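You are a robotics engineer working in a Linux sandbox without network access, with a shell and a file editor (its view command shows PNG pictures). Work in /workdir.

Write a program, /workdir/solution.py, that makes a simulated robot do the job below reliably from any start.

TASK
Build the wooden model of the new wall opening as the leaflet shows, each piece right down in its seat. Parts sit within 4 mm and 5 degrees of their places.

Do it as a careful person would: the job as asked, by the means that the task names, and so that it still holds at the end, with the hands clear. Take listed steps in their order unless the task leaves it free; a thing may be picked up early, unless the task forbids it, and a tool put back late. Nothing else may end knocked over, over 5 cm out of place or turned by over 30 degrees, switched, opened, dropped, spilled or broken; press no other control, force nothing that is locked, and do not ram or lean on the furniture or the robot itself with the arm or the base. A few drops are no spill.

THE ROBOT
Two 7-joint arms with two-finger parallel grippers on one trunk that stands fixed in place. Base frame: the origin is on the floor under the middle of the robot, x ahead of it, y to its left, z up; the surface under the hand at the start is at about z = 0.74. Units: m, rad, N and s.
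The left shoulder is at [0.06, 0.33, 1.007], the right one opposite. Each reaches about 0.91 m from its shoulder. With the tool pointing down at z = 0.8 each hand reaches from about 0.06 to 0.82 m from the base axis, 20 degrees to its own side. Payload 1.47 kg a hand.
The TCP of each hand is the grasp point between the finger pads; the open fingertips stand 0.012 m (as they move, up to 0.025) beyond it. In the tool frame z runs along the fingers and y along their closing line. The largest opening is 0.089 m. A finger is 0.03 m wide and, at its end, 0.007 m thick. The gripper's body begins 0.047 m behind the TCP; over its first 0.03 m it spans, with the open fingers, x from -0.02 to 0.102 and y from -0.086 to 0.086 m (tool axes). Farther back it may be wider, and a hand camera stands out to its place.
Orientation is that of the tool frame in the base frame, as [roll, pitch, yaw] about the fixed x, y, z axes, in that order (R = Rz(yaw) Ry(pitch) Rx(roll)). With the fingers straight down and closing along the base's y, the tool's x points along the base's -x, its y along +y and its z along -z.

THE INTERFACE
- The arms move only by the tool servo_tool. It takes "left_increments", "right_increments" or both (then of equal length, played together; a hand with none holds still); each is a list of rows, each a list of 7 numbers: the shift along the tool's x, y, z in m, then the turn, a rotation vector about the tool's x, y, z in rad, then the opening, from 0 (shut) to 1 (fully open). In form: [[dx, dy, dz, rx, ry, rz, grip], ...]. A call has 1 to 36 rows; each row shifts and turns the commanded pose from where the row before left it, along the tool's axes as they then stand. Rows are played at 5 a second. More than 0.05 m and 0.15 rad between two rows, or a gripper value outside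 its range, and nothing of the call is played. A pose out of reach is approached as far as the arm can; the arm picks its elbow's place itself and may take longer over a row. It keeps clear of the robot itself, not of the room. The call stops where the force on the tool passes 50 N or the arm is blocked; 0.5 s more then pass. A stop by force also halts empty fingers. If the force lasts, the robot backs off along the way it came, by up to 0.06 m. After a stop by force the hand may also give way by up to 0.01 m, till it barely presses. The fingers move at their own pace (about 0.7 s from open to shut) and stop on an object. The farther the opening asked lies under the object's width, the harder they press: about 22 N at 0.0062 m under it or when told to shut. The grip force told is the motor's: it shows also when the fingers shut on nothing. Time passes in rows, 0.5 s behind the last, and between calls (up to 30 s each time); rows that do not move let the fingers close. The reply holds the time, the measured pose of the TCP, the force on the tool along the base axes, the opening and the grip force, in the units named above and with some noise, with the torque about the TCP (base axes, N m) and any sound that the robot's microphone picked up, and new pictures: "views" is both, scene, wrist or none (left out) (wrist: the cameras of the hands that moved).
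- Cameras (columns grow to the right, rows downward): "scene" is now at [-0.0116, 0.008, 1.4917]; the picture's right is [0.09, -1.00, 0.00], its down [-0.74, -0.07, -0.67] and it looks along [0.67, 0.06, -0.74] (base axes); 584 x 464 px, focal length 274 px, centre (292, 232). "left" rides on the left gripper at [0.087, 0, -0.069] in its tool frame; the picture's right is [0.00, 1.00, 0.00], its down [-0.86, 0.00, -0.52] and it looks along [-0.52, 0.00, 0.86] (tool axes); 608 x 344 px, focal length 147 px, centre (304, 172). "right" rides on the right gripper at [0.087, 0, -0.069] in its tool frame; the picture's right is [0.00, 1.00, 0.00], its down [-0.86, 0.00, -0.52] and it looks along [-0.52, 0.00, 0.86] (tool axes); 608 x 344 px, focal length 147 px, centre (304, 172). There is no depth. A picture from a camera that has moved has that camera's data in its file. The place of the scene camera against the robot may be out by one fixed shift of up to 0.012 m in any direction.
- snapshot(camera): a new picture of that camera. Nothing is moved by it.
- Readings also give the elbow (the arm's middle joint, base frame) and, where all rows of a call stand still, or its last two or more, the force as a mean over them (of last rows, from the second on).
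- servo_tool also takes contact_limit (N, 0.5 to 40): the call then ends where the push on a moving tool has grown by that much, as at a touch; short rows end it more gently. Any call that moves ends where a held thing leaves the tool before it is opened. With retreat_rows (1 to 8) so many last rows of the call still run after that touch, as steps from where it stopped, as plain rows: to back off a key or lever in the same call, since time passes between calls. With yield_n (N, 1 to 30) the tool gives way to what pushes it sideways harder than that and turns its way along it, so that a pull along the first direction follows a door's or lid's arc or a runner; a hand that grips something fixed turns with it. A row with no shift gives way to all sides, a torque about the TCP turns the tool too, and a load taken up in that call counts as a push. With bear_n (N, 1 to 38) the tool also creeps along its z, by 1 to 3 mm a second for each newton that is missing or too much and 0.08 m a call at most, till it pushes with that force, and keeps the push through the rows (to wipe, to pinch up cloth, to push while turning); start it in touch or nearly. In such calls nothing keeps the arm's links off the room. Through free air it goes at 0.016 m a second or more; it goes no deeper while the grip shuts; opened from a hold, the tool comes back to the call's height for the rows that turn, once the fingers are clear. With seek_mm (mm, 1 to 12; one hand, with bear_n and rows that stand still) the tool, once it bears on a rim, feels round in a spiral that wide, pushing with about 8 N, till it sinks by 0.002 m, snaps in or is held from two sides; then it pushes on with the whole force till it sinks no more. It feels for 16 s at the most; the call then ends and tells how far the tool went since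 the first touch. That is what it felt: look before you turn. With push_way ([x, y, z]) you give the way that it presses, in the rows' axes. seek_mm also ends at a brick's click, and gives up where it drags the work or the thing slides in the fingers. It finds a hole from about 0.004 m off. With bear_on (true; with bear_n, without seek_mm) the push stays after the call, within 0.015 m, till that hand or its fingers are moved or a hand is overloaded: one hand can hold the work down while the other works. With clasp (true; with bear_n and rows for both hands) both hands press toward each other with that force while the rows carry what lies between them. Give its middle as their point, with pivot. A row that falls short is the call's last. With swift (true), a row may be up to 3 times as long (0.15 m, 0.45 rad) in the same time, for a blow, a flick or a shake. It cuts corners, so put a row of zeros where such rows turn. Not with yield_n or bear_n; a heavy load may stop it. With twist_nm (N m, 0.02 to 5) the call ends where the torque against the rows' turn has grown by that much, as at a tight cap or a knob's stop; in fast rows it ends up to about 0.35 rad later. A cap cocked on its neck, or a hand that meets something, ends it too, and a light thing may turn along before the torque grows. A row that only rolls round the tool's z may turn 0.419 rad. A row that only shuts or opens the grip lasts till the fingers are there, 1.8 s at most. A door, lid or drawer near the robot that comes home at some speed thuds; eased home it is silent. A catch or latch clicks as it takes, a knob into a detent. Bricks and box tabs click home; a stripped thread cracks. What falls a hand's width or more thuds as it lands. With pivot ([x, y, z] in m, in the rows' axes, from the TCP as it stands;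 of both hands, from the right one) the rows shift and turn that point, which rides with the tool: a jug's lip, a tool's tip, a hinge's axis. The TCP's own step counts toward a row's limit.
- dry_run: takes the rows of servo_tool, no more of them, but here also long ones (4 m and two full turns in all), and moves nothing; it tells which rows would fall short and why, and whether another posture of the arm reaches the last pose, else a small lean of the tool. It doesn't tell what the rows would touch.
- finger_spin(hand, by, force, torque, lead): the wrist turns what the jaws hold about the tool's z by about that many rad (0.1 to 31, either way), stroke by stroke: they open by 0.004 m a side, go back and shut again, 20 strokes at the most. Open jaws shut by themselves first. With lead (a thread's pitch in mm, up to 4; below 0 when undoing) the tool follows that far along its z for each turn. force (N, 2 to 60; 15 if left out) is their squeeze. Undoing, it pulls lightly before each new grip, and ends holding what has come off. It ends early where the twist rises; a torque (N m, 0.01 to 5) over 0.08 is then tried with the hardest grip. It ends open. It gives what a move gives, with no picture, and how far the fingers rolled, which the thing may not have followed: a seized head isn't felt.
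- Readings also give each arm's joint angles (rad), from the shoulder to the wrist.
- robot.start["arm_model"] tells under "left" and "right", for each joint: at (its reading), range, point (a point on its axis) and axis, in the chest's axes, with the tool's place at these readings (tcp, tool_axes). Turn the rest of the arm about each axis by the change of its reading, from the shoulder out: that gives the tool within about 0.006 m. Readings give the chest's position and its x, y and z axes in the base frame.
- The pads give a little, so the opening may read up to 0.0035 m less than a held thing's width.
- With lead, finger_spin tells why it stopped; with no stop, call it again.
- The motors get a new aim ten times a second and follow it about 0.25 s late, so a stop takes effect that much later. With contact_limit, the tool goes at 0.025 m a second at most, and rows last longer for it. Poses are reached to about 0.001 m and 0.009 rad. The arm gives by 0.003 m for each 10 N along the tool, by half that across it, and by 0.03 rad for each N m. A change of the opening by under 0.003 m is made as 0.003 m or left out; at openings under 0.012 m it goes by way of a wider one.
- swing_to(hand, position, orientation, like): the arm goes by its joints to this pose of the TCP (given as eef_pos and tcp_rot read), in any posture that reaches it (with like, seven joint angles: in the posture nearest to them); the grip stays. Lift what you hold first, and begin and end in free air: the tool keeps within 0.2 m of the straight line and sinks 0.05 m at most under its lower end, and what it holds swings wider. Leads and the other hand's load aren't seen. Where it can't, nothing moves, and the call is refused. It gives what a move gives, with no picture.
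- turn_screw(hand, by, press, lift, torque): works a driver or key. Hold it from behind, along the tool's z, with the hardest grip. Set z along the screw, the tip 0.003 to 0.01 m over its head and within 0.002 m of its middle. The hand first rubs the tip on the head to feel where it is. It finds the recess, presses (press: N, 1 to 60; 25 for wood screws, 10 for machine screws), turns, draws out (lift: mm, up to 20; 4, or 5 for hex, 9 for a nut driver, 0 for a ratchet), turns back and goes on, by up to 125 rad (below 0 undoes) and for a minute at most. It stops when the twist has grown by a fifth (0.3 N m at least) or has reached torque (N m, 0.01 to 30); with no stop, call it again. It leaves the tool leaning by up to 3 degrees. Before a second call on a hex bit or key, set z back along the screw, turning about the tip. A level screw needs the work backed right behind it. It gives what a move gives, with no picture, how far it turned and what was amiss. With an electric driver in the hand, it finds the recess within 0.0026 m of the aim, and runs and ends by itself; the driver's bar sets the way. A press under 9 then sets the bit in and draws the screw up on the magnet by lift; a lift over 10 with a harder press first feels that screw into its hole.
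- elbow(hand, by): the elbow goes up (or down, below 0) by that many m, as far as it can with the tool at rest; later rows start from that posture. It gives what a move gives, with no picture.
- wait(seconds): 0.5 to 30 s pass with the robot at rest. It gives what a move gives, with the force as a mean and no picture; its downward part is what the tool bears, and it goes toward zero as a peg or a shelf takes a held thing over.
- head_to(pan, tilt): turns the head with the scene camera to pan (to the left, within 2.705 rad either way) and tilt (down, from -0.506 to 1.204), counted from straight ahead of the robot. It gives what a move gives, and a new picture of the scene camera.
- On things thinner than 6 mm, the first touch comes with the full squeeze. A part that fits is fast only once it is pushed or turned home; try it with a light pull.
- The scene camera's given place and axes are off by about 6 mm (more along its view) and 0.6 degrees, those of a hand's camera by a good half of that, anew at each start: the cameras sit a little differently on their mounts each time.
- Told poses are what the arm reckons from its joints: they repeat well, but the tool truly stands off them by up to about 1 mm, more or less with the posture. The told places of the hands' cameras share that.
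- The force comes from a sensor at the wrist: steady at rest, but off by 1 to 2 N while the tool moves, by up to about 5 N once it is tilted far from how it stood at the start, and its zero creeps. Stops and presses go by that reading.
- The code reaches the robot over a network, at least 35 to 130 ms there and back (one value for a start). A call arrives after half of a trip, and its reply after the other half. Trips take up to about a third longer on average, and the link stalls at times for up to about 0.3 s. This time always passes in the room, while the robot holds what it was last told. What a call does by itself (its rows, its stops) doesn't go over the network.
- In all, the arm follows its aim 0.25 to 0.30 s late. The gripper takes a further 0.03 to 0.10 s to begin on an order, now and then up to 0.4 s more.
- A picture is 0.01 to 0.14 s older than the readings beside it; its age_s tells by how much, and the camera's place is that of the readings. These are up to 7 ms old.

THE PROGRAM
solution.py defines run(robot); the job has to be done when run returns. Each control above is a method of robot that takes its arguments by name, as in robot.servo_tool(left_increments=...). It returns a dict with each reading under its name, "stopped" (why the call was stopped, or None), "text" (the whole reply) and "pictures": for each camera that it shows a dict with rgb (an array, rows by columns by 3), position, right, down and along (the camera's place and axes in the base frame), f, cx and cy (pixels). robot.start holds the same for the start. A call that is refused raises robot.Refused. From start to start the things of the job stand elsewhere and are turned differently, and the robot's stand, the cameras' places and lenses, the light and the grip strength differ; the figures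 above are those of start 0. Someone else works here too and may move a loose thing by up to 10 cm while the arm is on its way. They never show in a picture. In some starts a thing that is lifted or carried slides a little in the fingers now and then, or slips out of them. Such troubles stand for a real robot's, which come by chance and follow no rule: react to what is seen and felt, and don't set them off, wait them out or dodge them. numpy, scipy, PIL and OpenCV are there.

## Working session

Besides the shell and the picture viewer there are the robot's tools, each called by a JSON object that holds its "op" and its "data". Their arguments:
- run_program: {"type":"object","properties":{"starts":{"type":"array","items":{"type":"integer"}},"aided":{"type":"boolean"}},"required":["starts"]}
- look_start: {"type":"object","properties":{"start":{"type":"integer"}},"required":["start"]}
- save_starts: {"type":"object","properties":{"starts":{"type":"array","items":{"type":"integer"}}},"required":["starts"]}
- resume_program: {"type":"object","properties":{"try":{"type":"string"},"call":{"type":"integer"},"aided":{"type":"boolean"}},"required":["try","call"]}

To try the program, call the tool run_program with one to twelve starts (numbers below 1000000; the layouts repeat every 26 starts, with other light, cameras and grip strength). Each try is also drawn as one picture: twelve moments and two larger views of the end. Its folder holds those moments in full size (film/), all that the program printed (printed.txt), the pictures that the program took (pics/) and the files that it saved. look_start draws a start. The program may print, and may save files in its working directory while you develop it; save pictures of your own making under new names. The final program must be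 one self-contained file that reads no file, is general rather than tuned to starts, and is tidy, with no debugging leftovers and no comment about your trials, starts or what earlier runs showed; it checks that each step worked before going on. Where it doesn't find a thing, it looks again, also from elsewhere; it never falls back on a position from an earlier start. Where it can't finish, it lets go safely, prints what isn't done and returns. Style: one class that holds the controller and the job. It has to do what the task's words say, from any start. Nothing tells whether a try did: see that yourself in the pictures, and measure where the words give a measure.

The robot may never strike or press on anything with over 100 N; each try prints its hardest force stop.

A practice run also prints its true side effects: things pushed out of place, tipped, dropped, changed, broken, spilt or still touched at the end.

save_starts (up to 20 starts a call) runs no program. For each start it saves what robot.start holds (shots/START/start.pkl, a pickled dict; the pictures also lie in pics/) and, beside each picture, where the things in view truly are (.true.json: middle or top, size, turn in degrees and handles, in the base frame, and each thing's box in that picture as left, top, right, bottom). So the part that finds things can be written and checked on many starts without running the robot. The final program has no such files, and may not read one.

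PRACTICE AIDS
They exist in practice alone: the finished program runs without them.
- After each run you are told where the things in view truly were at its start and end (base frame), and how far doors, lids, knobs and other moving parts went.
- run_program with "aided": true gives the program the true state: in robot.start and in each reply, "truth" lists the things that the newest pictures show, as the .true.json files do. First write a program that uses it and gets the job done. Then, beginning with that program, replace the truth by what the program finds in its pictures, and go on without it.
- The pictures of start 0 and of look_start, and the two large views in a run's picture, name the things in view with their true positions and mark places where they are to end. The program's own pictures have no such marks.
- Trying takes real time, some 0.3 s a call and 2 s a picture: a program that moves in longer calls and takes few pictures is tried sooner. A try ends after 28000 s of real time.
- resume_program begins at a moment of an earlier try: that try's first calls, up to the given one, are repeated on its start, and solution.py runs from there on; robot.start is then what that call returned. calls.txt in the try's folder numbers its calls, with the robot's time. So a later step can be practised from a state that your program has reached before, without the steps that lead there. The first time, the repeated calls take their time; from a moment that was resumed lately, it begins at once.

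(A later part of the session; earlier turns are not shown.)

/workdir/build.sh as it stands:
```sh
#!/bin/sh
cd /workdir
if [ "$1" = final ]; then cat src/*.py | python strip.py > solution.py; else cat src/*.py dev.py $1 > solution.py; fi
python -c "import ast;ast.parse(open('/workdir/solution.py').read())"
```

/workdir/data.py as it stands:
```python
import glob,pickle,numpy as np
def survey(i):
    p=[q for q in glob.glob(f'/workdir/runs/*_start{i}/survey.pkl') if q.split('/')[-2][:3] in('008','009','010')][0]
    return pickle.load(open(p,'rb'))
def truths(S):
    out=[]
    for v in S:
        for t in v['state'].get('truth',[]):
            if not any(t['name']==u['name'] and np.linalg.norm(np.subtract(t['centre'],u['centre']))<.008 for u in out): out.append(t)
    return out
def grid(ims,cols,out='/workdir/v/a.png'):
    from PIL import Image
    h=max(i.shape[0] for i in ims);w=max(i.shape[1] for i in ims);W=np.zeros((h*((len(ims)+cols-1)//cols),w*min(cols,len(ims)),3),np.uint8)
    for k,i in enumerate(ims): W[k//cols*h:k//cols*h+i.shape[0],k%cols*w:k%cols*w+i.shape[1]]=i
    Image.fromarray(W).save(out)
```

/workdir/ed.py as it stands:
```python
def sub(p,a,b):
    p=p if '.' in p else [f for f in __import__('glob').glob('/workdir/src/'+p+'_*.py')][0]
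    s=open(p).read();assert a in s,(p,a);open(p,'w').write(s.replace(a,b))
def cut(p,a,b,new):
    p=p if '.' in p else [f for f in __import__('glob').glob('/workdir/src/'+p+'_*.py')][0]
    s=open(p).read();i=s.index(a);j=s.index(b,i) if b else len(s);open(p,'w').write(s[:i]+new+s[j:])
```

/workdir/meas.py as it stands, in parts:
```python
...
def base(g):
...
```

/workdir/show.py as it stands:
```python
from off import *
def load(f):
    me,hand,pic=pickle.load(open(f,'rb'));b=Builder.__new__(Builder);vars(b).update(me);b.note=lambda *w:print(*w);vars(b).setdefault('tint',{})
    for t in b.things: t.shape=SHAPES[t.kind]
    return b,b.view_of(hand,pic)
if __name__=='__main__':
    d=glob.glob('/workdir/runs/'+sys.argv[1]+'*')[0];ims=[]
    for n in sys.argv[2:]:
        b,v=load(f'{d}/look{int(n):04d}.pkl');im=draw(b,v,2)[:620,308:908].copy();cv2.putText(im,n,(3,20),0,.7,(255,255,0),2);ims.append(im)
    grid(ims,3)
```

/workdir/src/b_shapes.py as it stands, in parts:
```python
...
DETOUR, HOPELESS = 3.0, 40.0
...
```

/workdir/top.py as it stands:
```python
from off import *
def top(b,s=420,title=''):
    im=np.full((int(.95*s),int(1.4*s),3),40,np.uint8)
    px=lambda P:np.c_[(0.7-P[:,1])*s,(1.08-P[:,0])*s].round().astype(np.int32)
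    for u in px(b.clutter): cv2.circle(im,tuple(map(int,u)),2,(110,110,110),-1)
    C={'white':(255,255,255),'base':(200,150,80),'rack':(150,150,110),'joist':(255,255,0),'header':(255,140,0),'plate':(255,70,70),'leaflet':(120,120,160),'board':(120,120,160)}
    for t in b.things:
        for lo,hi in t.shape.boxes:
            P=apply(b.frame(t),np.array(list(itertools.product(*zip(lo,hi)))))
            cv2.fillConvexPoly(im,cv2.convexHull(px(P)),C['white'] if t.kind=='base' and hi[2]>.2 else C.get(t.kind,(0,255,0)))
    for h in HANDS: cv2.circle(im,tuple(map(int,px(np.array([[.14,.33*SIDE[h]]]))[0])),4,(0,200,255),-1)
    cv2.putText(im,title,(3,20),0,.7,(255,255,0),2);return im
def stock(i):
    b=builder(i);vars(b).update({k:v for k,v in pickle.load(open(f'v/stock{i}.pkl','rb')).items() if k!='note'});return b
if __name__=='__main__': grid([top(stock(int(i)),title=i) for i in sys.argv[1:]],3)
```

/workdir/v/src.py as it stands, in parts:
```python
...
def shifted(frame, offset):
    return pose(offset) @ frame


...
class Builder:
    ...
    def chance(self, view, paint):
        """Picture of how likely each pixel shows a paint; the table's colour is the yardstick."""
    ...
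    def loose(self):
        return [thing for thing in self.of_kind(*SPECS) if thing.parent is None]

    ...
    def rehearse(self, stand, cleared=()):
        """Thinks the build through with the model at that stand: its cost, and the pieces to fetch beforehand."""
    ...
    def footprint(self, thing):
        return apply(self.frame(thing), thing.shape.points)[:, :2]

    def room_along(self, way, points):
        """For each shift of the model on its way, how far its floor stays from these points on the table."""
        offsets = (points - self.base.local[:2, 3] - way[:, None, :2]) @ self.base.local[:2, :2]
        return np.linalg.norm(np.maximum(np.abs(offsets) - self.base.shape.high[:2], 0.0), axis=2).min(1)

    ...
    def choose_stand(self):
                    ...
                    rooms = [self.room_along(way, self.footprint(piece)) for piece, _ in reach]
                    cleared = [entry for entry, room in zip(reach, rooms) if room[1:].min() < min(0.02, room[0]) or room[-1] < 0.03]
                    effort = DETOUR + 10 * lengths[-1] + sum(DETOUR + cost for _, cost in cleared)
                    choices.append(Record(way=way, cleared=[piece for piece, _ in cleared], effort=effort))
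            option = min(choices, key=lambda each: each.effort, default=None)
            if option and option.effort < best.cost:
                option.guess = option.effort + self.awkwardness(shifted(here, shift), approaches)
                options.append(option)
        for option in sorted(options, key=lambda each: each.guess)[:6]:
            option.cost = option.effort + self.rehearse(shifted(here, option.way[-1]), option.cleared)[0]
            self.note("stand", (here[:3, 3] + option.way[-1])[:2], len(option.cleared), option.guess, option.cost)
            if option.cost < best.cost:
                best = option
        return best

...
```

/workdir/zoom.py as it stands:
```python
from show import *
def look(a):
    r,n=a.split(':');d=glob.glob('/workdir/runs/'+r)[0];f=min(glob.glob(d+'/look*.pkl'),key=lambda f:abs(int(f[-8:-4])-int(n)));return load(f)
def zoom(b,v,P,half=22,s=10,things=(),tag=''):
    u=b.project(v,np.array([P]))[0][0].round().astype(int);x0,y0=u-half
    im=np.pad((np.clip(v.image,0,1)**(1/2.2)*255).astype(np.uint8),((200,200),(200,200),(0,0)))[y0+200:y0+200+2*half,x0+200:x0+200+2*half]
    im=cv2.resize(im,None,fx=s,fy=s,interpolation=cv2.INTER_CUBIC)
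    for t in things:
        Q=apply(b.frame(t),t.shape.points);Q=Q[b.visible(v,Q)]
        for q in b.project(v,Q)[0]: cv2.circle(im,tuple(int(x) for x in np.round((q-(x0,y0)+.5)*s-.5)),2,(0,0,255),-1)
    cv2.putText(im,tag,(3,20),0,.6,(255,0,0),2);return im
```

```bash
cd /workdir && export OMP_NUM_THREADS=1 OPENBLAS_NUM_THREADS=1 && cat > t22.py <<'EOF'
from top import *
b=stock(int(sys.argv[1]));pf=b.plan_for;out=[]
def spy(seat):
    r=pf(seat);out.append('%s%.1f%s'%(seat.kind[0],r.cost,'*' if getattr(r,'goal',0) is None else ''));return r
b.plan_for=spy;here=b.base.local
for x,y in eval(sys.argv[2]):
    out.clear();st=shifted(here,np.r_[(x,y)-here[:2,3],0]);way=np.linspace(np.zeros(3),st[:3,3]-here[:3,3],12)
    cl=[p for p in b.loose() if b.room_along(way,b.footprint(p))[1:].min()<.02]
    print((x,y),len(cl),round(b.rehearse(st,cl)[0],1),*out)
EOF
python t22.py 18 "[(.39,-.1),(.35,-.07),(.35,0),(.39,0),(.46,-.1),(.35,.07),(.42,-.03),(.53,-.1)]"; python t22.py 0 "[(.35,0)]"
```

```text
(0.39, -0.1) 1 63.1 jinf j0.7 l0.0 l0.1 h0.2 s0.8 s1.6 s4.8 l0.0 l0.1 p5.6* j0.1 j0.1 j0.2 j0.3 j8.6*
(0.35, -0.07) 1 59.8 jinf j0.8 l0.0 l0.1 h0.2 s0.8 s0.7 s2.2 l0.0 l0.1 p5.5* j0.1 j0.1 j0.3 j0.4 j8.5*
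(0.35, 0) 2 20.6 j0.7 j0.8 l0.1 l0.1 h0.2 s0.8 s0.7 s0.8 l0.0 l0.1 p5.5* j0.1 j0.1 j0.3 j10.2*
(0.39, 0) 2 50.3 j0.7 j0.8 l0.0 l0.1 h0.2 s0.8 s0.7 s0.8 l0.0 l0.1 p5.5* j0.1 j0.1 j0.3 jinf
(0.46, -0.1) 1 50.7 j0.7 j0.7 l0.0 l0.1 h0.2 s0.8 s0.7 s1.3 l0.0 l0.1 p5.6* j0.1 j0.1 j0.2 j0.3 jinf
(0.35, 0.07) 3 21.0 j0.7 j0.8 l0.1 l0.1 h0.2 s0.8 s0.7 s0.9 l0.1 l0.1 p5.5* j0.1 j0.3 j10.6*
(0.42, -0.03) 2 50.8 j0.7 j0.7 l0.0 l0.1 h0.2 s0.8 s0.7 s0.8 l0.0 l0.1 p6.1* j0.1 j0.1 j0.3 jinf
(0.53, -0.1) 1 50.9 j0.8 j0.7 l0.0 l0.0 h0.2 s0.8 s0.6 s0.8 l0.0 l0.1 p6.0* j0.1 j0.1 j0.2 j0.6 jinf
(0.35, 0) 2 17.1 j0.8 j1.2 l0.1 l0.1 h0.2 s0.8 s2.8 s4.6 l0.1 l0.1 j0.2 j0.2 j0.2 j0.3 j5.5
```

```bash
cd /workdir && export OMP_NUM_THREADS=1 OPENBLAS_NUM_THREADS=1 && cat > v/e2.py <<'EOF'
from ed import *
sub('e','''        for option in sorted(options, key=lambda each: each.guess)[:6]:
''','''        for rank, option in enumerate(sorted(options, key=lambda each: each.guess)[:40]):
            if rank > 5 and option.guess + 3 * DETOUR > best.cost:
                break
''')
EOF
PYTHONPATH=. python v/e2.py; (timeout 570 python t4.py 18 0 1 2 3 4 5 6 7 8 9 10 11 > v/p1.txt 2>&1 & timeout 570 python t4.py 12 13 14 15 16 17 19 20 21 22 23 24 25 > v/p2.txt 2>&1; wait); cat v/p1.txt v/p2.txt; ./build.sh
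```

```text
18 [ 0.6  -0.09] -87 | 55 >[ 0.35 -0.03] [jr 0.4] pull r a0.00 r0.0 13/13 | 21 [pr 3.2 t0.5 s-0.7 st0.605] [jl 7.3 t0.8 s0.1 st0.560] final 6.4 36s
0 [ 0.64 -0.01] -90 | 46 >[0.35 0.07] [pr 0.4] [jl 0.4] [jl 0.4] pull r a0.07 r0.0 13/13 | 12 final 11.6 20s
1 [ 0.7  -0.07] -88 | 12 [jl 0.3] final 9.6 7s
2 [ 0.66 -0.1 ] -90 | 50 >[ 0.49 -0.1 ] [pr 0.4] pull r a-0.00 r0.15 4/9 | 13 [jl 3.5 t0.8 s0.2 st0.604] final 8.2 14s
3 [ 0.62 -0.1 ] 84 | 52 >[ 0.35 -0.17] [pl 0.8] pull r a0.00 r0.0 13/13 | 17 [hr 5.4 t0.9 s-0.7 st0.621] final 8.7 46s
4 [ 0.85 -0.12] 38 | 530 >[ 0.46 -0.1 ] [pr 0.2] [jl 0.1] pull r a-0.04 r0.0 17/17 | 7 final 6.6 10s
5 [ 0.63 -0.1 ] -92 | 86 >[0.42 0.  ] [pr 0.4] [jl 0.3] [jl 0.1] pull r a0.03 r0.0 11/11 | 12 [jr 6.0 t0.6 s-0.7 st0.625] final 5.4 17s
6 [ 0.77 -0.07] 51 | 231 >[ 0.46 -0.1 ] [pl 0.1] pull r a0.00 r0.0 15/15 | 6 final 6.3 7s
7 [ 0.77 -0.06] 23 | 374 >[ 0.46 -0.07] [pr 1.1] [jl 0.3] pull r a-0.03 r0.0 15/15 | 6 final 6.5 8s
8 [ 0.62 -0.09] -89 | 48 >[ 0.42 -0.07] [pr 1.2] [jl 0.3] pull r a0.00 r0.0 9/9 | 7 final 7.4 10s
9 [ 0.62 -0.07] -85 | 23 >[ 0.35 -0.03] [pl 0.2] pull l a-0.04 r0.0 13/13 | 11 [jr 2.4 t0.5 s0.5 st0.606] final 6.0 15s
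10 [0.79 0.03] 85 | 445 >[0.39 0.  ] [pr 1.0] [jl 0.2] [jr 0.3] pull r a-0.07 r0.0 19/19 | 7 final 7.2 9s
11 [ 0.74 -0.08] -92 | 19 [hl 0.8] [jl 0.3] [jl 0.4] final 15.1 11s
12 [ 0.62 -0.07] -90 | 47 >[ 0.53 -0.1 ] [pl 1.8 t0.2 s0.0 st0.442] pull r a0.00 r0.0 7/7 | 13 final 12.8 16s
13 [ 0.65 -0.08] -92 | 50 >[ 0.46 -0.07] [pr 0.5] pull r a0.07 r0.0 9/9 | 12 [hl 4.0 t0.9 s0.1 st0.620] final 5.5 12s
14 [ 0.71 -0.08] -85 | 17 >[ 0.67 -0.07] pull r a0.03 r0.45 3/3 | 12 [jl 0.1] [jl 0.2] final 8.5 6s
15 [ 0.73 -0.01] 5 | 327 >[ 0.49 -0.07] [pr 0.7] pull l a-0.00 r0.0 11/11 | 6 final 5.9 7s
16 [0.62 0.05] -90 | 15 >[0.35 0.  ] [pr 0.5] [jl 0.0] pull l a0.00 r0.0 13/13 | 11 [jl 4.1 t0.7 s0.7 st0.609] final 5.9 19s
17 [ 0.62 -0.03] -84 | 46 >[ 0.35 -0.03] [pr 0.5] [jl 0.0] pull l a-0.04 r0.0 13/13 | 10 final 10.5 15s
19 [ 0.75 -0.02] -96 | 29 >[ 0.56 -0.03] [pr 0.2] pull r a0.07 r0.45 4/9 | 10 [jl 0.3] final 8.8 8s
20 [ 0.63 -0.06] -94 | 47 >[ 0.42 -0.1 ] [pl 1.1] [jr 0.3] pull r a0.00 r0.0 11/11 | 12 final 11.7 20s
21 [ 0.74 -0.14] -88 | 15 [hl 1.5 t0.4 s0.1 st0.610] [jl 0.3] final 11.2 11s
22 [ 0.66 -0.12] 174 | 135 >[ 0.49 -0.07] [pr 0.2] pull r a0.00 r0.0 9/9 | 12 [jl 2.8 t0.5 s0.7 st0.605] final 6.9 17s
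23 [ 0.75 -0.09] -38 | 60 >[ 0.63 -0.07] [pr 0.2] pull l a-0.07 r0.0 7/7 | 12 [jl 0.2] [jl 0.2] final 12.4 19s
24 [0.77 0.01] -179 | 368 >[0.46 0.04] [pr 0.5] pull r a0.00 r0.0 15/15 | 7 final 6.6 9s
25 [ 0.61 -0.04] -94 | 46 >[0.35 0.  ] [pr 0.6] [jl 0.1] pull r a-0.00 r0.0 13/13 | 12 [jr 4.9 t0.8 s-0.5 st0.600] final 6.4 19s
```

{"op": "run_program", "data": {"starts": [44,42,26,28,51,35,36,48,30,45], "aided": true}}

```text
start 44: the program ran to its end; ended at 1012 s after 476 calls; force stops 0; side effects: none; picture: runs/021_start44/film.png
truly, at the start (base frame, m): model floor and wall middle [0.595, -0.092, 0.859], turned -87.0 degrees; long model stud middle [0.757, -0.421, 0.849], turned -93.0 degrees; long model stud middle [0.759, -0.357, 0.849], turned -93.0 degrees; long model stud middle [0.701, -0.418, 0.849], turned -93.0 degrees; long model stud middle [0.703, -0.354, 0.849], turned -93.0 degrees; model jack stud middle [0.645, -0.416, 0.814], turned -93.0 degrees; model jack stud middle [0.647, -0.352, 0.814], turned -93.0 degrees; short model stud middle [0.589, -0.413, 0.771], turned -93.0 degrees; short model stud middle [0.592, -0.349, 0.771], turned -93.0 degrees; short model stud middle [0.536, -0.347, 0.771], turned -93.0 degrees; model header middle [0.643, 0.237, 0.754], turned -78.0 degrees; model joist middle [0.468, -0.143, 0.751], turned 3.0 degrees; model joist middle [0.545, 0.188, 0.751], turned 133.0 degrees; model joist middle [0.852, 0.094, 0.751], turned -87.0 degrees; model joist middle [0.4, 0.254, 0.751], turned 109.0 degrees; model joist middle [0.62, 0.443, 0.751], turned -62.0 degrees
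truly, at the end (base frame, m): model floor and wall middle [0.354, -0.037, 0.859], turned -86.0 degrees; long model stud middle [0.294, 0.105, 0.849], turned -86.0 degrees; long model stud middle [0.313, -0.184, 0.849], turned -86.0 degrees; long model stud middle [0.298, 0.048, 0.849], turned -86.0 degrees; long model stud middle [0.31, -0.129, 0.849], turned -86.0 degrees; model jack stud middle [0.299, 0.035, 0.814], turned -86.0 degrees; model jack stud middle [0.309, -0.115, 0.814], turned -86.0 degrees; short model stud middle [0.305, -0.043, 0.927], turned -86.0 degrees; model header middle [0.305, -0.042, 0.898], turned -86.0 degrees; model top plate middle [0.3, 0.012, 0.961], turned -86.0 degrees; model joist middle [0.357, -0.011, 0.975], turned -85.0 degrees; model joist middle [0.253, -0.18, 0.77], turned 4.0 degrees; model joist middle [0.36, -0.064, 0.975], turned -86.0 degrees; model joist middle [0.352, 0.043, 0.975], turned 95.0 degrees; model joist middle [0.349, 0.097, 0.975], turned -86.0 degrees; model joist middle [0.363, -0.118, 0.975], turned -86.0 degrees
Trouble: the fingers missed the plate.
Trouble: the joist is not down in its seat.
Trouble: the left hand was stopped on its way: the arm fell short.
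Trouble: the left hand was stopped on its way: the arm fell short.
Trouble: the left hand was stopped on its way: the arm fell short.
Trouble: the left hand was stopped on its way: the arm fell short.
Trouble: the left hand was stopped on its way: the arm fell short.
Trouble: the left hand was stopped on its way: the arm fell short.
Trouble: the left hand was stopped on its way: the arm fell short.
Trouble: the left hand was stopped on its way: the arm fell short.
Trouble: the left hand was stopped on its way: the arm fell short.
Trouble: the left hand was stopped on its way: the arm fell short.
Trouble: the left hand was stopped on its way: the arm fell short.
Trouble: the left hand was stopped on its way: the arm fell short.
Trouble: the left hand was stopped on its way: the arm fell short.
Trouble: the left hand was stopped on its way: the arm fell short.
Not done: the joist at +135 mm from the model's middle.
The model is not finished.
real 1185 s, cpu 101, looks 79

start 42: the program ran to its end; ended at 14091 s after 4779 calls; force stops 0; side effects: none; picture: runs/021_start42/film.png
truly, at the start (base frame, m): model floor and wall middle [0.616, 0.046, 0.859], turned -90.0 degrees; long model stud middle [0.791, -0.339, 0.849], turned -104.0 degrees; long model stud middle [0.807, -0.277, 0.849], turned -104.0 degrees; long model stud middle [0.737, -0.325, 0.849], turned -104.0 degrees; long model stud middle [0.752, -0.263, 0.849], turned -104.0 degrees; model jack stud middle [0.682, -0.312, 0.814], turned -104.0 degrees; model jack stud middle [0.698, -0.25, 0.814], turned -104.0 degrees; short model stud middle [0.628, -0.298, 0.771], turned -104.0 degrees; short model stud middle [0.644, -0.236, 0.771], turned -104.0 degrees; short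 model stud middle [0.589, -0.223, 0.771], turned -104.0 degrees; model header middle [0.687, 0.383, 0.754], turned -95.0 degrees; model top plate middle [0.435, -0.106, 0.756], turned -74.0 degrees; model joist middle [0.525, 0.26, 0.751], turned -92.0 degrees; model joist middle [0.799, 0.009, 0.751], turned -9.0 degrees; model joist middle [0.599, 0.353, 0.751], turned 164.0 degrees; model joist middle [0.464, 0.344, 0.751], turned 67.0 degrees
truly, at the end (base frame, m): model floor and wall middle [0.616, 0.046, 0.859], turned -90.0 degrees; long model stud middle [0.791, -0.339, 0.849], turned -104.0 degrees; long model stud middle [0.807, -0.277, 0.849], turned -104.0 degrees; long model stud middle [0.737, -0.325, 0.849], turned -104.0 degrees; long model stud middle [0.752, -0.263, 0.849], turned -104.0 degrees; model jack stud middle [0.682, -0.312, 0.814], turned -104.0 degrees; model jack stud middle [0.698, -0.25, 0.814], turned -104.0 degrees; short model stud middle [0.628, -0.298, 0.771], turned -104.0 degrees; short model stud middle [0.644, -0.236, 0.771], turned -104.0 degrees; short model stud middle [0.589, -0.223, 0.771], turned -104.0 degrees; model header middle [0.687, 0.383, 0.754], turned -95.0 degrees; model top plate middle [0.427, -0.399, 0.756], turned -95.0 degrees; model joist middle [0.525, 0.26, 0.751], turned -92.0 degrees; model joist middle [0.799, 0.009, 0.751], turned -9.0 degrees; model joist middle [0.599, 0.353, 0.751], turned 164.0 degrees; model joist middle [0.464, 0.344, 0.751], turned 67.0 degrees
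Trouble: the jack doesn't get to its seat.
Trouble: the jack doesn't get to its seat.
Trouble: the jack doesn't get to its seat.
Trouble: the jack doesn't get to its seat.
Trouble: the jack doesn't get to its seat.
Trouble: the jack doesn't get to its seat.
Trouble: the jack doesn't get to its seat.
Trouble: the jack doesn't get to its seat.
Trouble: the jack doesn't get to its seat.
Trouble: the jack doesn't get to its seat.
Trouble: the jack doesn't get to its seat.
Trouble: the right hand was stopped on its way: the arm fell short.
Trouble: the jack doesn't get to its seat.
Trouble: the fingers met something.
Trouble: the fingers met something.
Trouble: the fingers met something.
Not done: the jack at +75 mm from the model's middle.
Not done: the jack at -75 mm from the model's middle.
Not done: the long at +88 mm from the model's middle.
Not done: the long at -88 mm from the model's middle.
Not done: the header at +0 mm from the model's middle.
Not done: the short at +48 mm from the model's middle.
Not done: the short at +0 mm from the model's middle.
Not done: the short at -48 mm from the model's middle.
Not done: the long at +145 mm from the model's middle.
Not done: the long at -145 mm from the model's middle.
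Not done: the plate at +0 mm from the model's middle.
Not done: the joist at -135 mm from the model's middle.
Not done: the joist at -81 mm from the model's middle.
Not done: the joist at -27 mm from the model's middle.
Not done: the joist at +27 mm from the model's middle.
Not done: the joist at +81 mm from the model's middle.
Not done: the joist at +135 mm from the model's middle.
The model is not finished.
real 12451 s, cpu 3190, looks 1945

start 26: the program ran to its end; ended at 858 s after 398 calls; force stops 0; side effects: none; picture: runs/021_start26/film.png
truly, at the start (base frame, m): model floor and wall middle [0.637, -0.01, 0.859], turned -90.0 degrees; long model stud middle [0.729, -0.34, 0.849], turned -101.0 degrees; long model stud middle [0.742, -0.277, 0.849], turned -101.0 degrees; long model stud middle [0.674, -0.33, 0.849], turned -101.0 degrees; long model stud middle [0.687, -0.267, 0.849], turned -101.0 degrees; model jack stud middle [0.62, -0.319, 0.814], turned -101.0 degrees; model jack stud middle [0.632, -0.256, 0.814], turned -101.0 degrees; short model stud middle [0.565, -0.308, 0.771], turned -101.0 degrees; short model stud middle [0.577, -0.245, 0.771], turned -101.0 degrees; short model stud middle [0.522, -0.235, 0.771], turned -101.0 degrees; model header middle [0.696, 0.32, 0.754], turned -100.0 degrees; model top plate middle [0.482, -0.012, 0.756], turned -88.0 degrees; model joist middle [0.362, 0.039, 0.751], turned -15.0 degrees; model joist middle [0.403, 0.289, 0.751], turned 22.0 degrees; model joist middle [0.551, 0.508, 0.751], turned -136.0 degrees; model joist middle [0.509, 0.307, 0.751], turned -28.0 degrees
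truly, at the end (base frame, m): model floor and wall middle [0.351, 0.067, 0.859], turned -91.0 degrees; long model stud middle [0.3, -0.022, 0.849], turned -91.0 degrees; long model stud middle [0.303, 0.212, 0.849], turned -91.0 degrees; long model stud middle [0.302, 0.155, 0.849], turned -91.0 degrees; long model stud middle [0.299, -0.078, 0.849], turned -91.0 degrees; model jack stud middle [0.3, -0.008, 0.814], turned -91.0 degrees; model jack stud middle [0.302, 0.142, 0.814], turned -91.0 degrees; model header middle [0.301, 0.065, 0.898], turned 89.0 degrees; model top plate middle [0.301, 0.067, 0.962], turned -91.0 degrees; model joist middle [0.356, 0.094, 0.975], turned 90.0 degrees; model joist middle [0.352, -0.068, 0.975], turned -91.0 degrees; model joist middle [0.357, 0.201, 0.975], turned 89.0 degrees; model joist middle [0.356, 0.148, 0.975], turned -91.0 degrees; model joist middle [0.353, -0.014, 0.975], turned 90.0 degrees; model joist middle [0.354, 0.04, 0.975], turned 90.0 degrees; red breaker middle [0.532, -0.515, 0.774], turned -90.0 degrees
Trouble: the header slipped out of the left hand.
The model is built.
real 1054 s, cpu 55, looks 76

start 28: the program ran to its end; ended at 810 s after 386 calls; force stops 0; side effects: none; picture: runs/021_start28/film.png
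truly, at the start (base frame, m): model floor and wall middle [0.658, -0.098, 0.859], turned -90.0 degrees; long model stud middle [0.74, -0.434, 0.849], turned -99.0 degrees; long model stud middle [0.75, -0.371, 0.849], turned -99.0 degrees; long model stud middle [0.684, -0.425, 0.849], turned -99.0 degrees; long model stud middle [0.695, -0.362, 0.849], turned -99.0 degrees; model jack stud middle [0.629, -0.416, 0.814], turned -99.0 degrees; model jack stud middle [0.639, -0.353, 0.814], turned -99.0 degrees; short model stud middle [0.574, -0.407, 0.771], turned -99.0 degrees; short model stud middle [0.584, -0.344, 0.771], turned -99.0 degrees; short model stud middle [0.529, -0.335, 0.771], turned -99.0 degrees; model header middle [0.649, 0.19, 0.754], turned -74.0 degrees; model top plate middle [0.405, -0.034, 0.756], turned -133.0 degrees; model joist middle [0.532, 0.171, 0.751], turned 18.0 degrees; model joist middle [0.414, 0.176, 0.751], turned -46.0 degrees; model joist middle [0.432, 0.28, 0.751], turned -102.0 degrees; model joist middle [0.434, 0.431, 0.751], turned -92.0 degrees
truly, at the end (base frame, m): model floor and wall middle [0.602, -0.102, 0.859], turned -90.0 degrees; long model stud middle [0.553, -0.248, 0.849], turned -90.0 degrees; long model stud middle [0.551, 0.043, 0.849], turned -89.0 degrees; long model stud middle [0.552, -0.192, 0.849], turned -90.0 degrees; long model stud middle [0.551, -0.014, 0.849], turned -89.0 degrees; model jack stud middle [0.552, -0.177, 0.814], turned -90.0 degrees; model jack stud middle [0.551, -0.027, 0.814], turned -90.0 degrees; short model stud middle [0.552, -0.153, 0.927], turned -89.0 degrees; short model stud middle [0.552, -0.105, 0.927], turned -90.0 degrees; short model stud middle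 [0.551, -0.057, 0.927], turned -90.0 degrees; model header middle [0.552, -0.105, 0.898], turned -89.0 degrees; model top plate middle [0.551, -0.102, 0.961], turned -90.0 degrees; model joist middle [0.605, -0.183, 0.975], turned 91.0 degrees; model joist middle [0.605, -0.021, 0.975], turned -90.0 degrees; model joist middle [0.606, -0.129, 0.975], turned 91.0 degrees; model joist middle [0.604, 0.033, 0.975], turned -90.0 degrees
The model is built.
real 973 s, cpu 57, looks 74

start 51: the program ran to its end; ended at 1031 s after 505 calls; force stops 0; side effects: none; picture: runs/021_start51/film.png
truly, at the start (base frame, m): model floor and wall middle [0.613, -0.036, 0.859], turned -94.0 degrees; long model stud middle [0.796, -0.402, 0.849], turned -102.0 degrees; long model stud middle [0.809, -0.34, 0.849], turned -102.0 degrees; long model stud middle [0.741, -0.391, 0.849], turned -102.0 degrees; long model stud middle [0.754, -0.328, 0.849], turned -102.0 degrees; model jack stud middle [0.686, -0.379, 0.814], turned -102.0 degrees; model jack stud middle [0.7, -0.316, 0.814], turned -102.0 degrees; short model stud middle [0.631, -0.367, 0.771], turned -102.0 degrees; short model stud middle [0.645, -0.305, 0.771], turned -102.0 degrees; short model stud middle [0.59, -0.293, 0.771], turned -102.0 degrees; model header middle [0.684, 0.273, 0.754], turned -94.0 degrees; model top plate middle [0.364, -0.131, 0.756], turned 125.0 degrees; model joist middle [0.624, 0.436, 0.751], turned 100.0 degrees; model joist middle [0.366, 0.12, 0.751], turned -85.0 degrees; model joist middle [0.496, 0.266, 0.751], turned -61.0 degrees; model joist middle [0.547, 0.328, 0.751], turned -85.0 degrees
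truly, at the end (base frame, m): model floor and wall middle [0.353, -0.002, 0.859], turned -93.0 degrees; long model stud middle [0.295, -0.143, 0.849], turned -93.0 degrees; long model stud middle [0.311, 0.147, 0.849], turned -93.0 degrees; long model stud middle [0.298, -0.088, 0.849], turned -93.0 degrees; long model stud middle [0.308, 0.089, 0.849], turned -93.0 degrees; model jack stud middle [0.308, 0.076, 0.814], turned -93.0 degrees; model jack stud middle [0.299, -0.074, 0.814], turned -93.0 degrees; model header middle [0.303, -0.001, 0.898], turned -93.0 degrees; model top plate middle [0.303, 0.003, 0.962], turned -93.0 degrees; model joist middle [0.365, 0.134, 0.975], turned 86.0 degrees; model joist middle [0.351, -0.136, 0.975], turned 86.0 degrees; model joist middle [0.359, 0.026, 0.975], turned -94.0 degrees; model joist middle [0.356, -0.028, 0.975], turned -94.0 degrees; model joist middle [0.353, -0.082, 0.975], turned -94.0 degrees; model joist middle [0.362, 0.08, 0.975], turned -94.0 degrees; blue faucet cartridge middle [0.337, 0.792, 0.796], turned -90.0 degrees
Trouble: the joist slipped out of the right hand.
Trouble: the joist slipped out of the left hand.
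Trouble: the joist slipped out of the right hand.
Trouble: the joist is not down in its seat.
The model is built.
real 1202 s, cpu 64, looks 101

start 35: the program ran to its end; ended at 1227 s after 591 calls; force stops 0; side effects: none; picture: runs/021_start35/film.png
truly, at the start (base frame, m): model floor and wall middle [0.614, -0.065, 0.859], turned -85.0 degrees; long model stud middle [0.73, -0.41, 0.849], turned -97.0 degrees; long model stud middle [0.737, -0.346, 0.849], turned -97.0 degrees; long model stud middle [0.674, -0.403, 0.849], turned -97.0 degrees; long model stud middle [0.682, -0.34, 0.849], turned -97.0 degrees; model jack stud middle [0.618, -0.396, 0.814], turned -97.0 degrees; model jack stud middle [0.626, -0.333, 0.814], turned -97.0 degrees; short model stud middle [0.563, -0.389, 0.771], turned -97.0 degrees; short model stud middle [0.571, -0.326, 0.771], turned -97.0 degrees; short model stud middle [0.515, -0.319, 0.771], turned -97.0 degrees; model header middle [0.696, 0.265, 0.754], turned -94.0 degrees; model top plate middle [0.361, -0.005, 0.756], turned -99.0 degrees; model joist middle [0.67, 0.152, 0.751], turned 91.0 degrees; model joist middle [0.785, -0.129, 0.751], turned 27.0 degrees; model joist middle [0.529, 0.245, 0.751], turned -97.0 degrees; model joist middle [0.585, 0.293, 0.751], turned -79.0 degrees
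truly, at the end (base frame, m): model floor and wall middle [0.421, -0.036, 0.859], turned -85.0 degrees; long model stud middle [0.379, -0.128, 0.849], turned -85.0 degrees; long model stud middle [0.384, -0.185, 0.849], turned -85.0 degrees; long model stud middle [0.363, 0.049, 0.849], turned -85.0 degrees; long model stud middle [0.358, 0.104, 0.849], turned -85.0 degrees; model jack stud middle [0.378, -0.115, 0.814], turned -85.0 degrees; model jack stud middle [0.365, 0.034, 0.814], turned -85.0 degrees; short model stud middle [0.371, -0.038, 0.927], turned -85.0 degrees; model header middle [0.371, -0.038, 0.898], turned -85.0 degrees; model top plate middle [0.371, -0.041, 0.961], turned -85.0 degrees; model joist middle [0.437, -0.17, 0.975], turned 95.0 degrees; model joist middle [0.422, -0.009, 0.975], turned -84.0 degrees; model joist middle [0.418, 0.045, 0.975], turned -84.0 degrees; model joist middle [0.413, 0.098, 0.975], turned -84.0 degrees; model joist middle [0.433, -0.117, 0.975], turned 95.0 degrees; model joist middle [0.427, -0.063, 0.975], turned -85.0 degrees
Trouble: the header slipped out of the left hand.
The model is built.
real 1462 s, cpu 62, looks 83

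start 36: the program ran to its end; ended at 2774 s after 1164 calls; force stops 0; side effects: none; picture: runs/021_start36/film.png
truly, at the start (base frame, m): model floor and wall middle [0.791, 0.029, 0.859], turned 85.0 degrees; long model stud middle [0.704, -0.293, 0.849], turned -87.0 degrees; long model stud middle [0.701, -0.229, 0.849], turned -87.0 degrees; long model stud middle [0.648, -0.295, 0.849], turned -87.0 degrees; long model stud middle [0.645, -0.232, 0.849], turned -87.0 degrees; model jack stud middle [0.592, -0.298, 0.814], turned -87.0 degrees; model jack stud middle [0.589, -0.234, 0.814], turned -87.0 degrees; short model stud middle [0.536, -0.3, 0.771], turned -87.0 degrees; short model stud middle [0.533, -0.236, 0.771], turned -87.0 degrees; short model stud middle [0.477, -0.239, 0.771], turned -87.0 degrees; model header middle [0.686, 0.363, 0.754], turned -96.0 degrees; model top plate middle [0.501, -0.142, 0.756], turned 179.0 degrees; model joist middle [0.529, 0.23, 0.751], turned -82.0 degrees; model joist middle [0.538, -0.04, 0.751], turned 165.0 degrees; model joist middle [0.396, 0.514, 0.751], turned -154.0 degrees; model joist middle [0.552, 0.357, 0.751], turned -16.0 degrees
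truly, at the end (base frame, m): model floor and wall middle [0.386, 0.066, 0.859], turned 82.0 degrees; long model stud middle [0.448, 0.146, 0.849], turned -98.0 degrees; long model stud middle [0.456, 0.203, 0.849], turned -98.0 degrees; long model stud middle [0.424, -0.029, 0.849], turned -98.0 degrees; long model stud middle [0.416, -0.084, 0.849], turned -98.0 degrees; model jack stud middle [0.426, -0.015, 0.814], turned 82.0 degrees; model jack stud middle [0.446, 0.134, 0.814], turned 82.0 degrees; short model stud middle [0.442, 0.104, 0.927], turned -98.0 degrees; short model stud middle [0.43, 0.009, 0.927], turned -98.0 degrees; short model stud middle [0.436, 0.057, 0.927], turned -98.0 degrees; model header middle [0.436, 0.057, 0.898], turned 82.0 degrees; model top plate middle [0.483, -0.194, 0.756], turned -179.0 degrees; model joist middle [0.59, 0.2, 0.751], turned -180.0 degrees; model joist middle [0.434, -0.482, 0.751], turned 0.0 degrees; model joist middle [0.396, 0.514, 0.751], turned -154.0 degrees; model joist middle [0.552, 0.357, 0.751], turned -16.0 degrees
Trouble: the plate slipped out of the right hand.
Trouble: the jack doesn't get to its seat.
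Trouble: the jack doesn't get to its seat.
Trouble: the jack doesn't get to its seat.
Trouble: the header slipped out of the left hand.
Trouble: no plate within reach.
Trouble: the plate doesn't get to its seat.
EXC ValueError('math domain error') quality *= math.sqrt(min(1.0, np.mean([match for match, spots in matches if spot
real 2645 s, cpu 585, looks 416

start 48: the program ran to its end; ended at 1320 s after 603 calls; force stops 0; side effects: none; picture: runs/021_start48/film.png
truly, at the start (base frame, m): model floor and wall middle [0.666, -0.118, 0.859], turned 174.0 degrees; long model stud middle [0.64, -0.336, 0.849], turned -92.0 degrees; long model stud middle [0.643, -0.272, 0.849], turned -92.0 degrees; long model stud middle [0.584, -0.333, 0.849], turned -92.0 degrees; long model stud middle [0.587, -0.269, 0.849], turned -92.0 degrees; model jack stud middle [0.528, -0.331, 0.814], turned -92.0 degrees; model jack stud middle [0.531, -0.267, 0.814], turned -92.0 degrees; short model stud middle [0.472, -0.329, 0.771], turned -92.0 degrees; short model stud middle [0.475, -0.265, 0.771], turned -92.0 degrees; short model stud middle [0.419, -0.262, 0.771], turned -92.0 degrees; model header middle [0.678, 0.299, 0.754], turned -93.0 degrees; model top plate middle [0.377, 0.034, 0.756], turned 89.0 degrees; model joist middle [0.624, 0.086, 0.751], turned 80.0 degrees; model joist middle [0.781, 0.075, 0.751], turned 166.0 degrees; model joist middle [0.418, 0.255, 0.751], turned 100.0 degrees; model joist middle [0.545, 0.178, 0.751], turned 74.0 degrees
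truly, at the end (base frame, m): model floor and wall middle [0.523, -0.076, 0.859], turned 173.0 degrees; long model stud middle [0.441, -0.016, 0.849], turned -7.0 degrees; long model stud middle [0.384, -0.009, 0.849], turned -7.0 degrees; long model stud middle [0.617, -0.036, 0.849], turned -7.0 degrees; long model stud middle [0.672, -0.043, 0.849], turned -7.0 degrees; model jack stud middle [0.603, -0.035, 0.814], turned -7.0 degrees; model jack stud middle [0.454, -0.017, 0.814], turned 174.0 degrees; short model stud middle [0.483, -0.021, 0.927], turned -7.0 degrees; short model stud middle [0.579, -0.032, 0.927], turned -7.0 degrees; short model stud middle [0.531, -0.026, 0.927], turned -7.0 degrees; model header middle [0.531, -0.026, 0.898], turned 173.0 degrees; model top plate middle [0.529, -0.025, 0.961], turned 173.0 degrees; model joist middle [0.549, -0.083, 0.975], turned -7.0 degrees; model joist middle [0.781, 0.075, 0.751], turned 166.0 degrees; model joist middle [0.657, -0.096, 0.975], turned 173.0 degrees; model joist middle [0.603, -0.089, 0.975], turned 173.0 degrees
EXC ValueError('math domain error') quality *= math.sqrt(min(1.0, np.mean([match for match, spots in matches if spot
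real 1532 s, cpu 107, looks 186

start 30: the program ran to its end; ended at 847 s after 380 calls; force stops 0; side effects: none; picture: runs/021_start30/film.png
truly, at the start (base frame, m): model floor and wall middle [0.853, -0.118, 0.859], turned 38.0 degrees; long model stud middle [0.721, -0.497, 0.849], turned -112.0 degrees; long model stud middle [0.745, -0.438, 0.849], turned -112.0 degrees; long model stud middle [0.669, -0.476, 0.849], turned -112.0 degrees; long model stud middle [0.694, -0.417, 0.849], turned -112.0 degrees; model jack stud middle [0.618, -0.455, 0.814], turned -112.0 degrees; model jack stud middle [0.642, -0.396, 0.814], turned -112.0 degrees; short model stud middle [0.566, -0.434, 0.771], turned -112.0 degrees; short model stud middle [0.59, -0.374, 0.771], turned -112.0 degrees; short model stud middle [0.538, -0.353, 0.771], turned -112.0 degrees; model header middle [0.731, 0.207, 0.754], turned -89.0 degrees; model top plate middle [0.447, -0.172, 0.756], turned 140.0 degrees; model joist middle [0.526, 0.283, 0.751], turned 80.0 degrees; model joist middle [0.571, 0.145, 0.751], turned 89.0 degrees; model joist middle [0.558, -0.002, 0.751], turned -98.0 degrees; model joist middle [0.514, 0.199, 0.751], turned -110.0 degrees
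truly, at the end (base frame, m): model floor and wall middle [0.464, -0.096, 0.859], turned 38.0 degrees; long model stud middle [0.565, -0.081, 0.849], turned -142.0 degrees; long model stud middle [0.379, -0.224, 0.849], turned -142.0 degrees; long model stud middle [0.425, -0.189, 0.849], turned -142.0 degrees; long model stud middle [0.609, -0.047, 0.849], turned -142.0 degrees; model jack stud middle [0.553, -0.09, 0.814], turned 38.0 degrees; model jack stud middle [0.434, -0.181, 0.814], turned 38.0 degrees; short model stud middle [0.534, -0.104, 0.927], turned -142.0 degrees; short model stud middle [0.458, -0.163, 0.927], turned -142.0 degrees; short model stud middle [0.496, -0.134, 0.927], turned -142.0 degrees; model header middle [0.496, -0.134, 0.898], turned 38.0 degrees; model top plate middle [0.279, 0.295, 0.756], turned -90.0 degrees; model joist middle [0.526, 0.283, 0.751], turned 80.0 degrees; model joist middle [0.571, 0.145, 0.751], turned 89.0 degrees; model joist middle [0.47, 0.482, 0.751], turned -90.0 degrees; model joist middle [0.514, 0.199, 0.751], turned -110.0 degrees
Trouble: the plate did not come up: stopped in row 6 (right hand): the held thing left the tool; the commanded pose is now the measured one.
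EXC ValueError('math domain error') quality *= math.sqrt(min(1.0, np.mean([match for match, spots in matches if spot
real 1060 s, cpu 74, looks 89

start 45: the program ran to its end; ended at 811 s after 396 calls; force stops 0; side effects: none; picture: runs/021_start45/film.png
truly, at the start (base frame, m): model floor and wall middle [0.752, -0.024, 0.859], turned -96.0 degrees; long model stud middle [0.72, -0.337, 0.849], turned -86.0 degrees; long model stud middle [0.716, -0.273, 0.849], turned -86.0 degrees; long model stud middle [0.664, -0.341, 0.849], turned -86.0 degrees; long model stud middle [0.66, -0.277, 0.849], turned -86.0 degrees; model jack stud middle [0.608, -0.345, 0.814], turned -86.0 degrees; model jack stud middle [0.604, -0.281, 0.814], turned -86.0 degrees; short model stud middle [0.553, -0.349, 0.771], turned -86.0 degrees; short model stud middle [0.548, -0.285, 0.771], turned -86.0 degrees; short model stud middle [0.492, -0.289, 0.771], turned -86.0 degrees; model header middle [0.777, 0.353, 0.754], turned -103.0 degrees; model top plate middle [0.592, -0.044, 0.756], turned -84.0 degrees; model joist middle [0.624, 0.222, 0.751], turned -109.0 degrees; model joist middle [0.416, 0.025, 0.751], turned -163.0 degrees; model joist middle [0.562, 0.493, 0.751], turned -151.0 degrees; model joist middle [0.581, 0.283, 0.751], turned -83.0 degrees
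truly, at the end (base frame, m): model floor and wall middle [0.643, -0.037, 0.859], turned -101.0 degrees; long model stud middle [0.611, 0.059, 0.849], turned -101.0 degrees; long model stud middle [0.622, 0.115, 0.849], turned -101.0 degrees; long model stud middle [0.566, -0.17, 0.849], turned -101.0 degrees; long model stud middle [0.577, -0.114, 0.849], turned -101.0 degrees; model jack stud middle [0.58, -0.101, 0.814], turned -101.0 degrees; model jack stud middle [0.609, 0.046, 0.814], turned -101.0 degrees; short model stud middle [0.585, -0.075, 0.927], turned -101.0 degrees; model header middle [0.594, -0.028, 0.898], turned 79.0 degrees; model top plate middle [0.594, -0.028, 0.961], turned -101.0 degrees; model joist middle [0.673, 0.094, 0.975], turned -101.0 degrees; model joist middle [0.643, -0.065, 0.975], turned 79.0 degrees; model joist middle [0.63, -0.118, 0.975], turned -101.0 degrees; model joist middle [0.652, -0.012, 0.975], turned -101.0 degrees; model joist middle [0.663, 0.041, 0.975], turned -101.0 degrees; model joist middle [0.621, -0.171, 0.975], turned -101.0 degrees
The model is built.
real 991 s, cpu 45, looks 69
```

```bash
cd /workdir
awk '$1>=15 && $1<=75' runs/021_start42/log.txt | grep -vE " route | stand \[|steer" | cut -c1-140 | head -60
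```

```text
  20   49.5 search base 0.50 [0.614 0.046] [0.219 0.245 0.497]
  20   49.5 search rack 0.74 [ 0.688 -0.281] [0.24  0.62  0.736]
  20   49.5 search leaflet 0.74 [0.738 0.415] [0.415 0.423 0.739]
  20   49.5 search plate 0.78 [ 0.434 -0.106] [0.454 0.572 0.779]
  20   49.5 search header 0.86 [0.686 0.382] [0.42  0.548 0.856]
  20   49.5 search joist 0.93 [0.798 0.009] [0.853 0.879 0.932]
  20   49.5 search joist 0.88 [0.598 0.353] [0.824 0.853 0.879]
  20   49.5 search joist 0.90 [0.525 0.261] [0.824 0.853 0.901]
  20   49.5 search joist 0.92 [0.577 0.462] [0.824 0.853 0.923]
  20   49.5 search joist 0.85 [0.434 0.175] [0.663 0.824 0.853]
  20   49.5 search joist 0.82 [0.463 0.344] [0.498 0.579 0.824]
  20   49.5 survey {'left': array([-0.002, -0.   , -0.004, -0.   ,  0.002,  0.006]), 'right': array([-0.   ,  0.001, -0.006, -0.004,  0.   ,
  20   49.5 calibration [ 1.269 -0.095] [0.483 0.333]
  20   49.5 stand here 14.88 1
  20   49.5 take plate right 0.49 0.20 0.00 [0.   0.   0.03]
  22   86.1    truth plate 14  [-10.2  95.8  -0.5] tilt 0 dyaw -1.7
  22   86.1 confirm plate 0.08 0.08 [ 0.307 -0.43 ] -18
  22   86.1 search plate 0.70 [ 0.434 -0.106] [0.42  0.505 0.555]
  30   97.2 rod 0.6429235 [ 0.41  -0.014  0.773] [-0.248  0.969  0.023]
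  30   97.2 rod 0.3368452 [0.401 0.006 0.806] [ 0.183 -0.89   0.419]
  30   97.2 rod 0.17412795 [ 0.419 -0.083  0.864] [-0.067  0.599 -0.798]
  30   97.2 locate plate 70.54 0.55 [ 0.416 -0.012  0.751] [ 0.007 -0.914  0.405] [-31.096  -6.343  -3.049  70.536]
  48  143.1 rod 0.77450675 [ 0.408 -0.007  0.771] [-0.25   0.968  0.031]
  48  143.1 rod 0.42715046 [0.416 0.012 0.801] [-0.33   0.857 -0.396]
  48  143.1 rod 0.3729576 [ 0.988 -0.372  0.8  ] [ 0. -1.  0.]
  48  143.1 locate plate 400.26 0.66 [ 0.417 -0.011  0.752] [ 0.009 -0.942  0.336] [-40.468  48.191 154.98  400.258]
  48  143.1 sits plate [  55.9 -147.9 -209.4] [ -219.  1692. -2402.]
  48  143.1 take plate right 1.82 0.00 0.00 [ 0.038 -0.013  0.019]
  52  169.9    truth plate 23  [6.9 1.1 4.4] tilt 0 dyaw -0.3
  52  169.9 confirm plate 0.29 0.30 [ 0.273 -0.045] 5
  62  190.0 rod 0.66491324 [ 0.411 -0.012  0.765] [-0.251  0.967  0.036]
  62  190.0 rod 0.29052755 [0.404 0.018 0.804] [-0.231  0.879 -0.416]
  62  190.0 rod 0.23949182 [ 0.421 -0.014  0.816] [-0.183  0.854  0.488]
  62  190.0 locate plate 56.19 0.51 [ 0.409 -0.013  0.757] [ 0. -0.  1.] [-15.119  33.557  47.515  56.185]
```

```bash
cd /workdir && export OMP_NUM_THREADS=1 OPENBLAS_NUM_THREADS=1 && cat show3.py; cat off.py | head -40; ls runs/021_start42/ | head -20 | tr '\n' ' '; du -sh runs; df -h /workdir | tail -1; awk '$1>62 && $1<=260' runs/021_start42/log.txt | grep -E "locate|take|confirm|put|hand over|search" | cut -c1-130 | head -40
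```

```text
from show import *
ims=[]
for a in sys.argv[1:]:
    r,n=a.split(':');d=glob.glob('/workdir/runs/'+r)[0];f=min(glob.glob(d+'/look*.pkl'),key=lambda f:abs(int(f[-8:-4])-int(n)))
    b,v=load(f);im=draw(b,v,3)[:750,462:1362].copy();cv2.putText(im,r[4:]+' '+f[-8:-4],(3,20),0,.7,(255,255,0),2);ims.append(im)
grid(ims,2)
import glob,numpy as np,cv2,pickle,math,sys,time
from types import SimpleNamespace as NS
from data import *
src=''.join(open(f).read() for f in sorted(glob.glob('/workdir/src/*.py')))
exec(compile(src,'SRC','exec'),globals())
open('/workdir/v/src.py','w').write(src)
np.set_printoptions(precision=2,suppress=True,linewidth=170)
KIND={'model floor and wall':'base','long model stud':'long','model jack stud':'jack','short model stud':'short','model header':'header','model top plate':'plate','model joist':'joist'}
def builder(i):
    return Builder(NS(start=pickle.load(open(f'/workdir/shots/{i%26}/start.pkl','rb'))))
def views(b,S):
    V=[]
    for v in S:
        if v['cam']!='scene': b.state.update(v['state']);V.append(b.view_of(v['cam'],v['pic']))
    return V
def seed(b,T):
    st=[t for t in T if 'stud' in t['name']]
    for t in T:
        if t['name'] in KIND and t not in st: b.add(KIND[t['name']],flat_pose(*t['centre'][:2],0,math.radians(t['yaw'])))
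    j=[t for t in st if 'jack' in t['name']];c=np.mean([t['centre'] for t in j],0)
    r=b.add('rack',flat_pose(c[0],c[1],0,math.radians(j[0]['yaw'])))
    for k,x,y in RACK_SLOTS: b.add(k,pose((x*MM,y*MM,RACK_DEPTH)),r)
def draw(b,v,s=2,things=None):
    im=cv2.resize((np.clip(v.image,0,1)**(1/2.2)*255).astype(np.uint8),None,fx=s,fy=s,interpolation=cv2.INTER_CUBIC)
    for t in things or b.things:
        P=apply(b.frame(t),t.shape.points);P=P[b.visible(v,P)]
        for u in b.project(v,P)[0]: cv2.circle(im,tuple(int(x) for x in np.round((u+.5)*s-.5)),1 if s>2 else 0,(0,255,255),-1)
    return im
calls.txt film film.png log.txt look0005.pkl look0007.pkl look0009.pkl look0011.pkl look0014.pkl look0016.pkl look0018.pkl look0020.pkl look0022.pkl look0024.pkl look0026.pkl look0028.pkl look0030.pkl look0033.pkl look0035.pkl look0037.pkl 8.1G	runs
/dev/vda        252G  9.6G   72G  12% /
  80  238.7 locate plate 403.27 0.64 [ 0.417 -0.012  0.751] [-0.003 -0.939  0.343] [ 31.715 107.661 195.073 403.275]
  80  238.7 take plate left 1.89 0.00 0.00 [-0.038 -0.015  0.019]
  85  266.1 confirm plate 0.28 0.29 [ 0.82  -0.042] -2
  94  281.4 locate plate 62.22 0.52 [ 0.409 -0.013  0.757] [ 0. -0.  1.] [-8.876 27.241 54.172 62.222]
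 112  330.8 locate plate 317.54 0.61 [ 0.416 -0.003  0.754] [-0.048 -0.94   0.338] [-56.858 -45.486  88.701 317.543]
 112  330.8 take plate left 1.69 0.00 0.00 [-0.001 -0.012  0.018]
 117  357.6 confirm plate 0.31 0.46 [2.467 3.708] -5
 126  374.4 locate plate 45.62 0.50 [ 0.416 -0.012  0.759] [-0.006 -0.455  0.891] [24.721 29.871 30.664 45.618]
 144  423.3 locate plate 394.93 0.64 [ 0.417 -0.012  0.751] [-0.002 -0.938  0.347] [122.382 122.768 209.118 394.933]
 144  423.3 take plate right 2.09 0.00 0.00 [-0.    -0.015  0.019]
 148  447.5 confirm plate 0.23 0.28 [-1.173 11.71 ] 19
 158  469.2 locate plate 66.05 0.53 [ 0.416 -0.011  0.752] [-0.001 -0.911  0.413] [-14.001  25.188  36.991  66.045]
 176  519.5 locate plate 362.07 0.64 [ 0.419 -0.01   0.758] [ 0.047 -0.942  0.333] [102.588 124.434 335.066 362.067]
 176  519.5 take plate left 1.63 0.00 0.00 [-0.038 -0.012  0.018]
 181  548.4 confirm plate 0.25 0.28 [ 0.897 -0.118] -7
 190  565.8 locate plate 55.71 0.51 [ 0.414 -0.011  0.758] [ 0.011 -0.373  0.928] [11.383 22.646 30.26  55.706]
 208  615.0 locate plate 382.07 0.64 [ 0.418 -0.011  0.756] [-0.021 -0.93   0.367] [-43.131  79.885 190.969 382.067]
 208  615.0 take plate left 1.57 0.25 0.00 [-0.044 -0.011  0.018]
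 213  641.1 confirm plate 0.23 0.25 [ 1.328 -2.017] -6
 222  656.4 locate plate 70.37 0.54 [ 0.416 -0.011  0.751] [-0.001 -0.91   0.414] [-17.098  27.468  34.141  70.37 ]
 240  705.4 locate plate 396.38 0.66 [ 0.418 -0.011  0.753] [-0.013 -0.944  0.329] [-25.467 118.958 187.338 396.381]
 240  705.4 take plate left 1.96 0.00 0.00 [-0.076 -0.012  0.018]
 245  734.0 confirm plate 0.34 0.45 [ 3.403 -0.062] -1
 254  751.9 locate plate 26.12 0.48 [ 0.416 -0.012  0.759] [0.003 0.669 0.743] [-27.422  -8.421  11.536  26.119]
```

```bash
cd /workdir && export OMP_NUM_THREADS=1 OPENBLAS_NUM_THREADS=1 && cat > t23.py <<'EOF'
from zoom import *
ims=[]
for a in sys.argv[1:]:
    b,v=look(a);im=(np.clip(v.image,0,1)**(1/2.2)*255).astype(np.uint8);ims.append(im)
    ims.append(np.dstack([b.chance(v,'red'),b.chance(v,'wood'),b.chance(v,'white')]).__mul__(255).astype(np.uint8));print(a,v.hand,v.tint,b.tint.get(v.hand))
grid(ims,2)
EOF
python t23.py 021_start42:22 021_start42:52 021_start42:85
```

```text
021_start42:22 right [-2.84 -3.23 -3.56] [-2.61 -3.01 -3.34]
021_start42:52 right [-2.7  -3.1  -3.43] [-2.61 -3.01 -3.34]
021_start42:85 left [-2.68 -3.07 -3.37] [-2.5  -2.91 -3.24]
```

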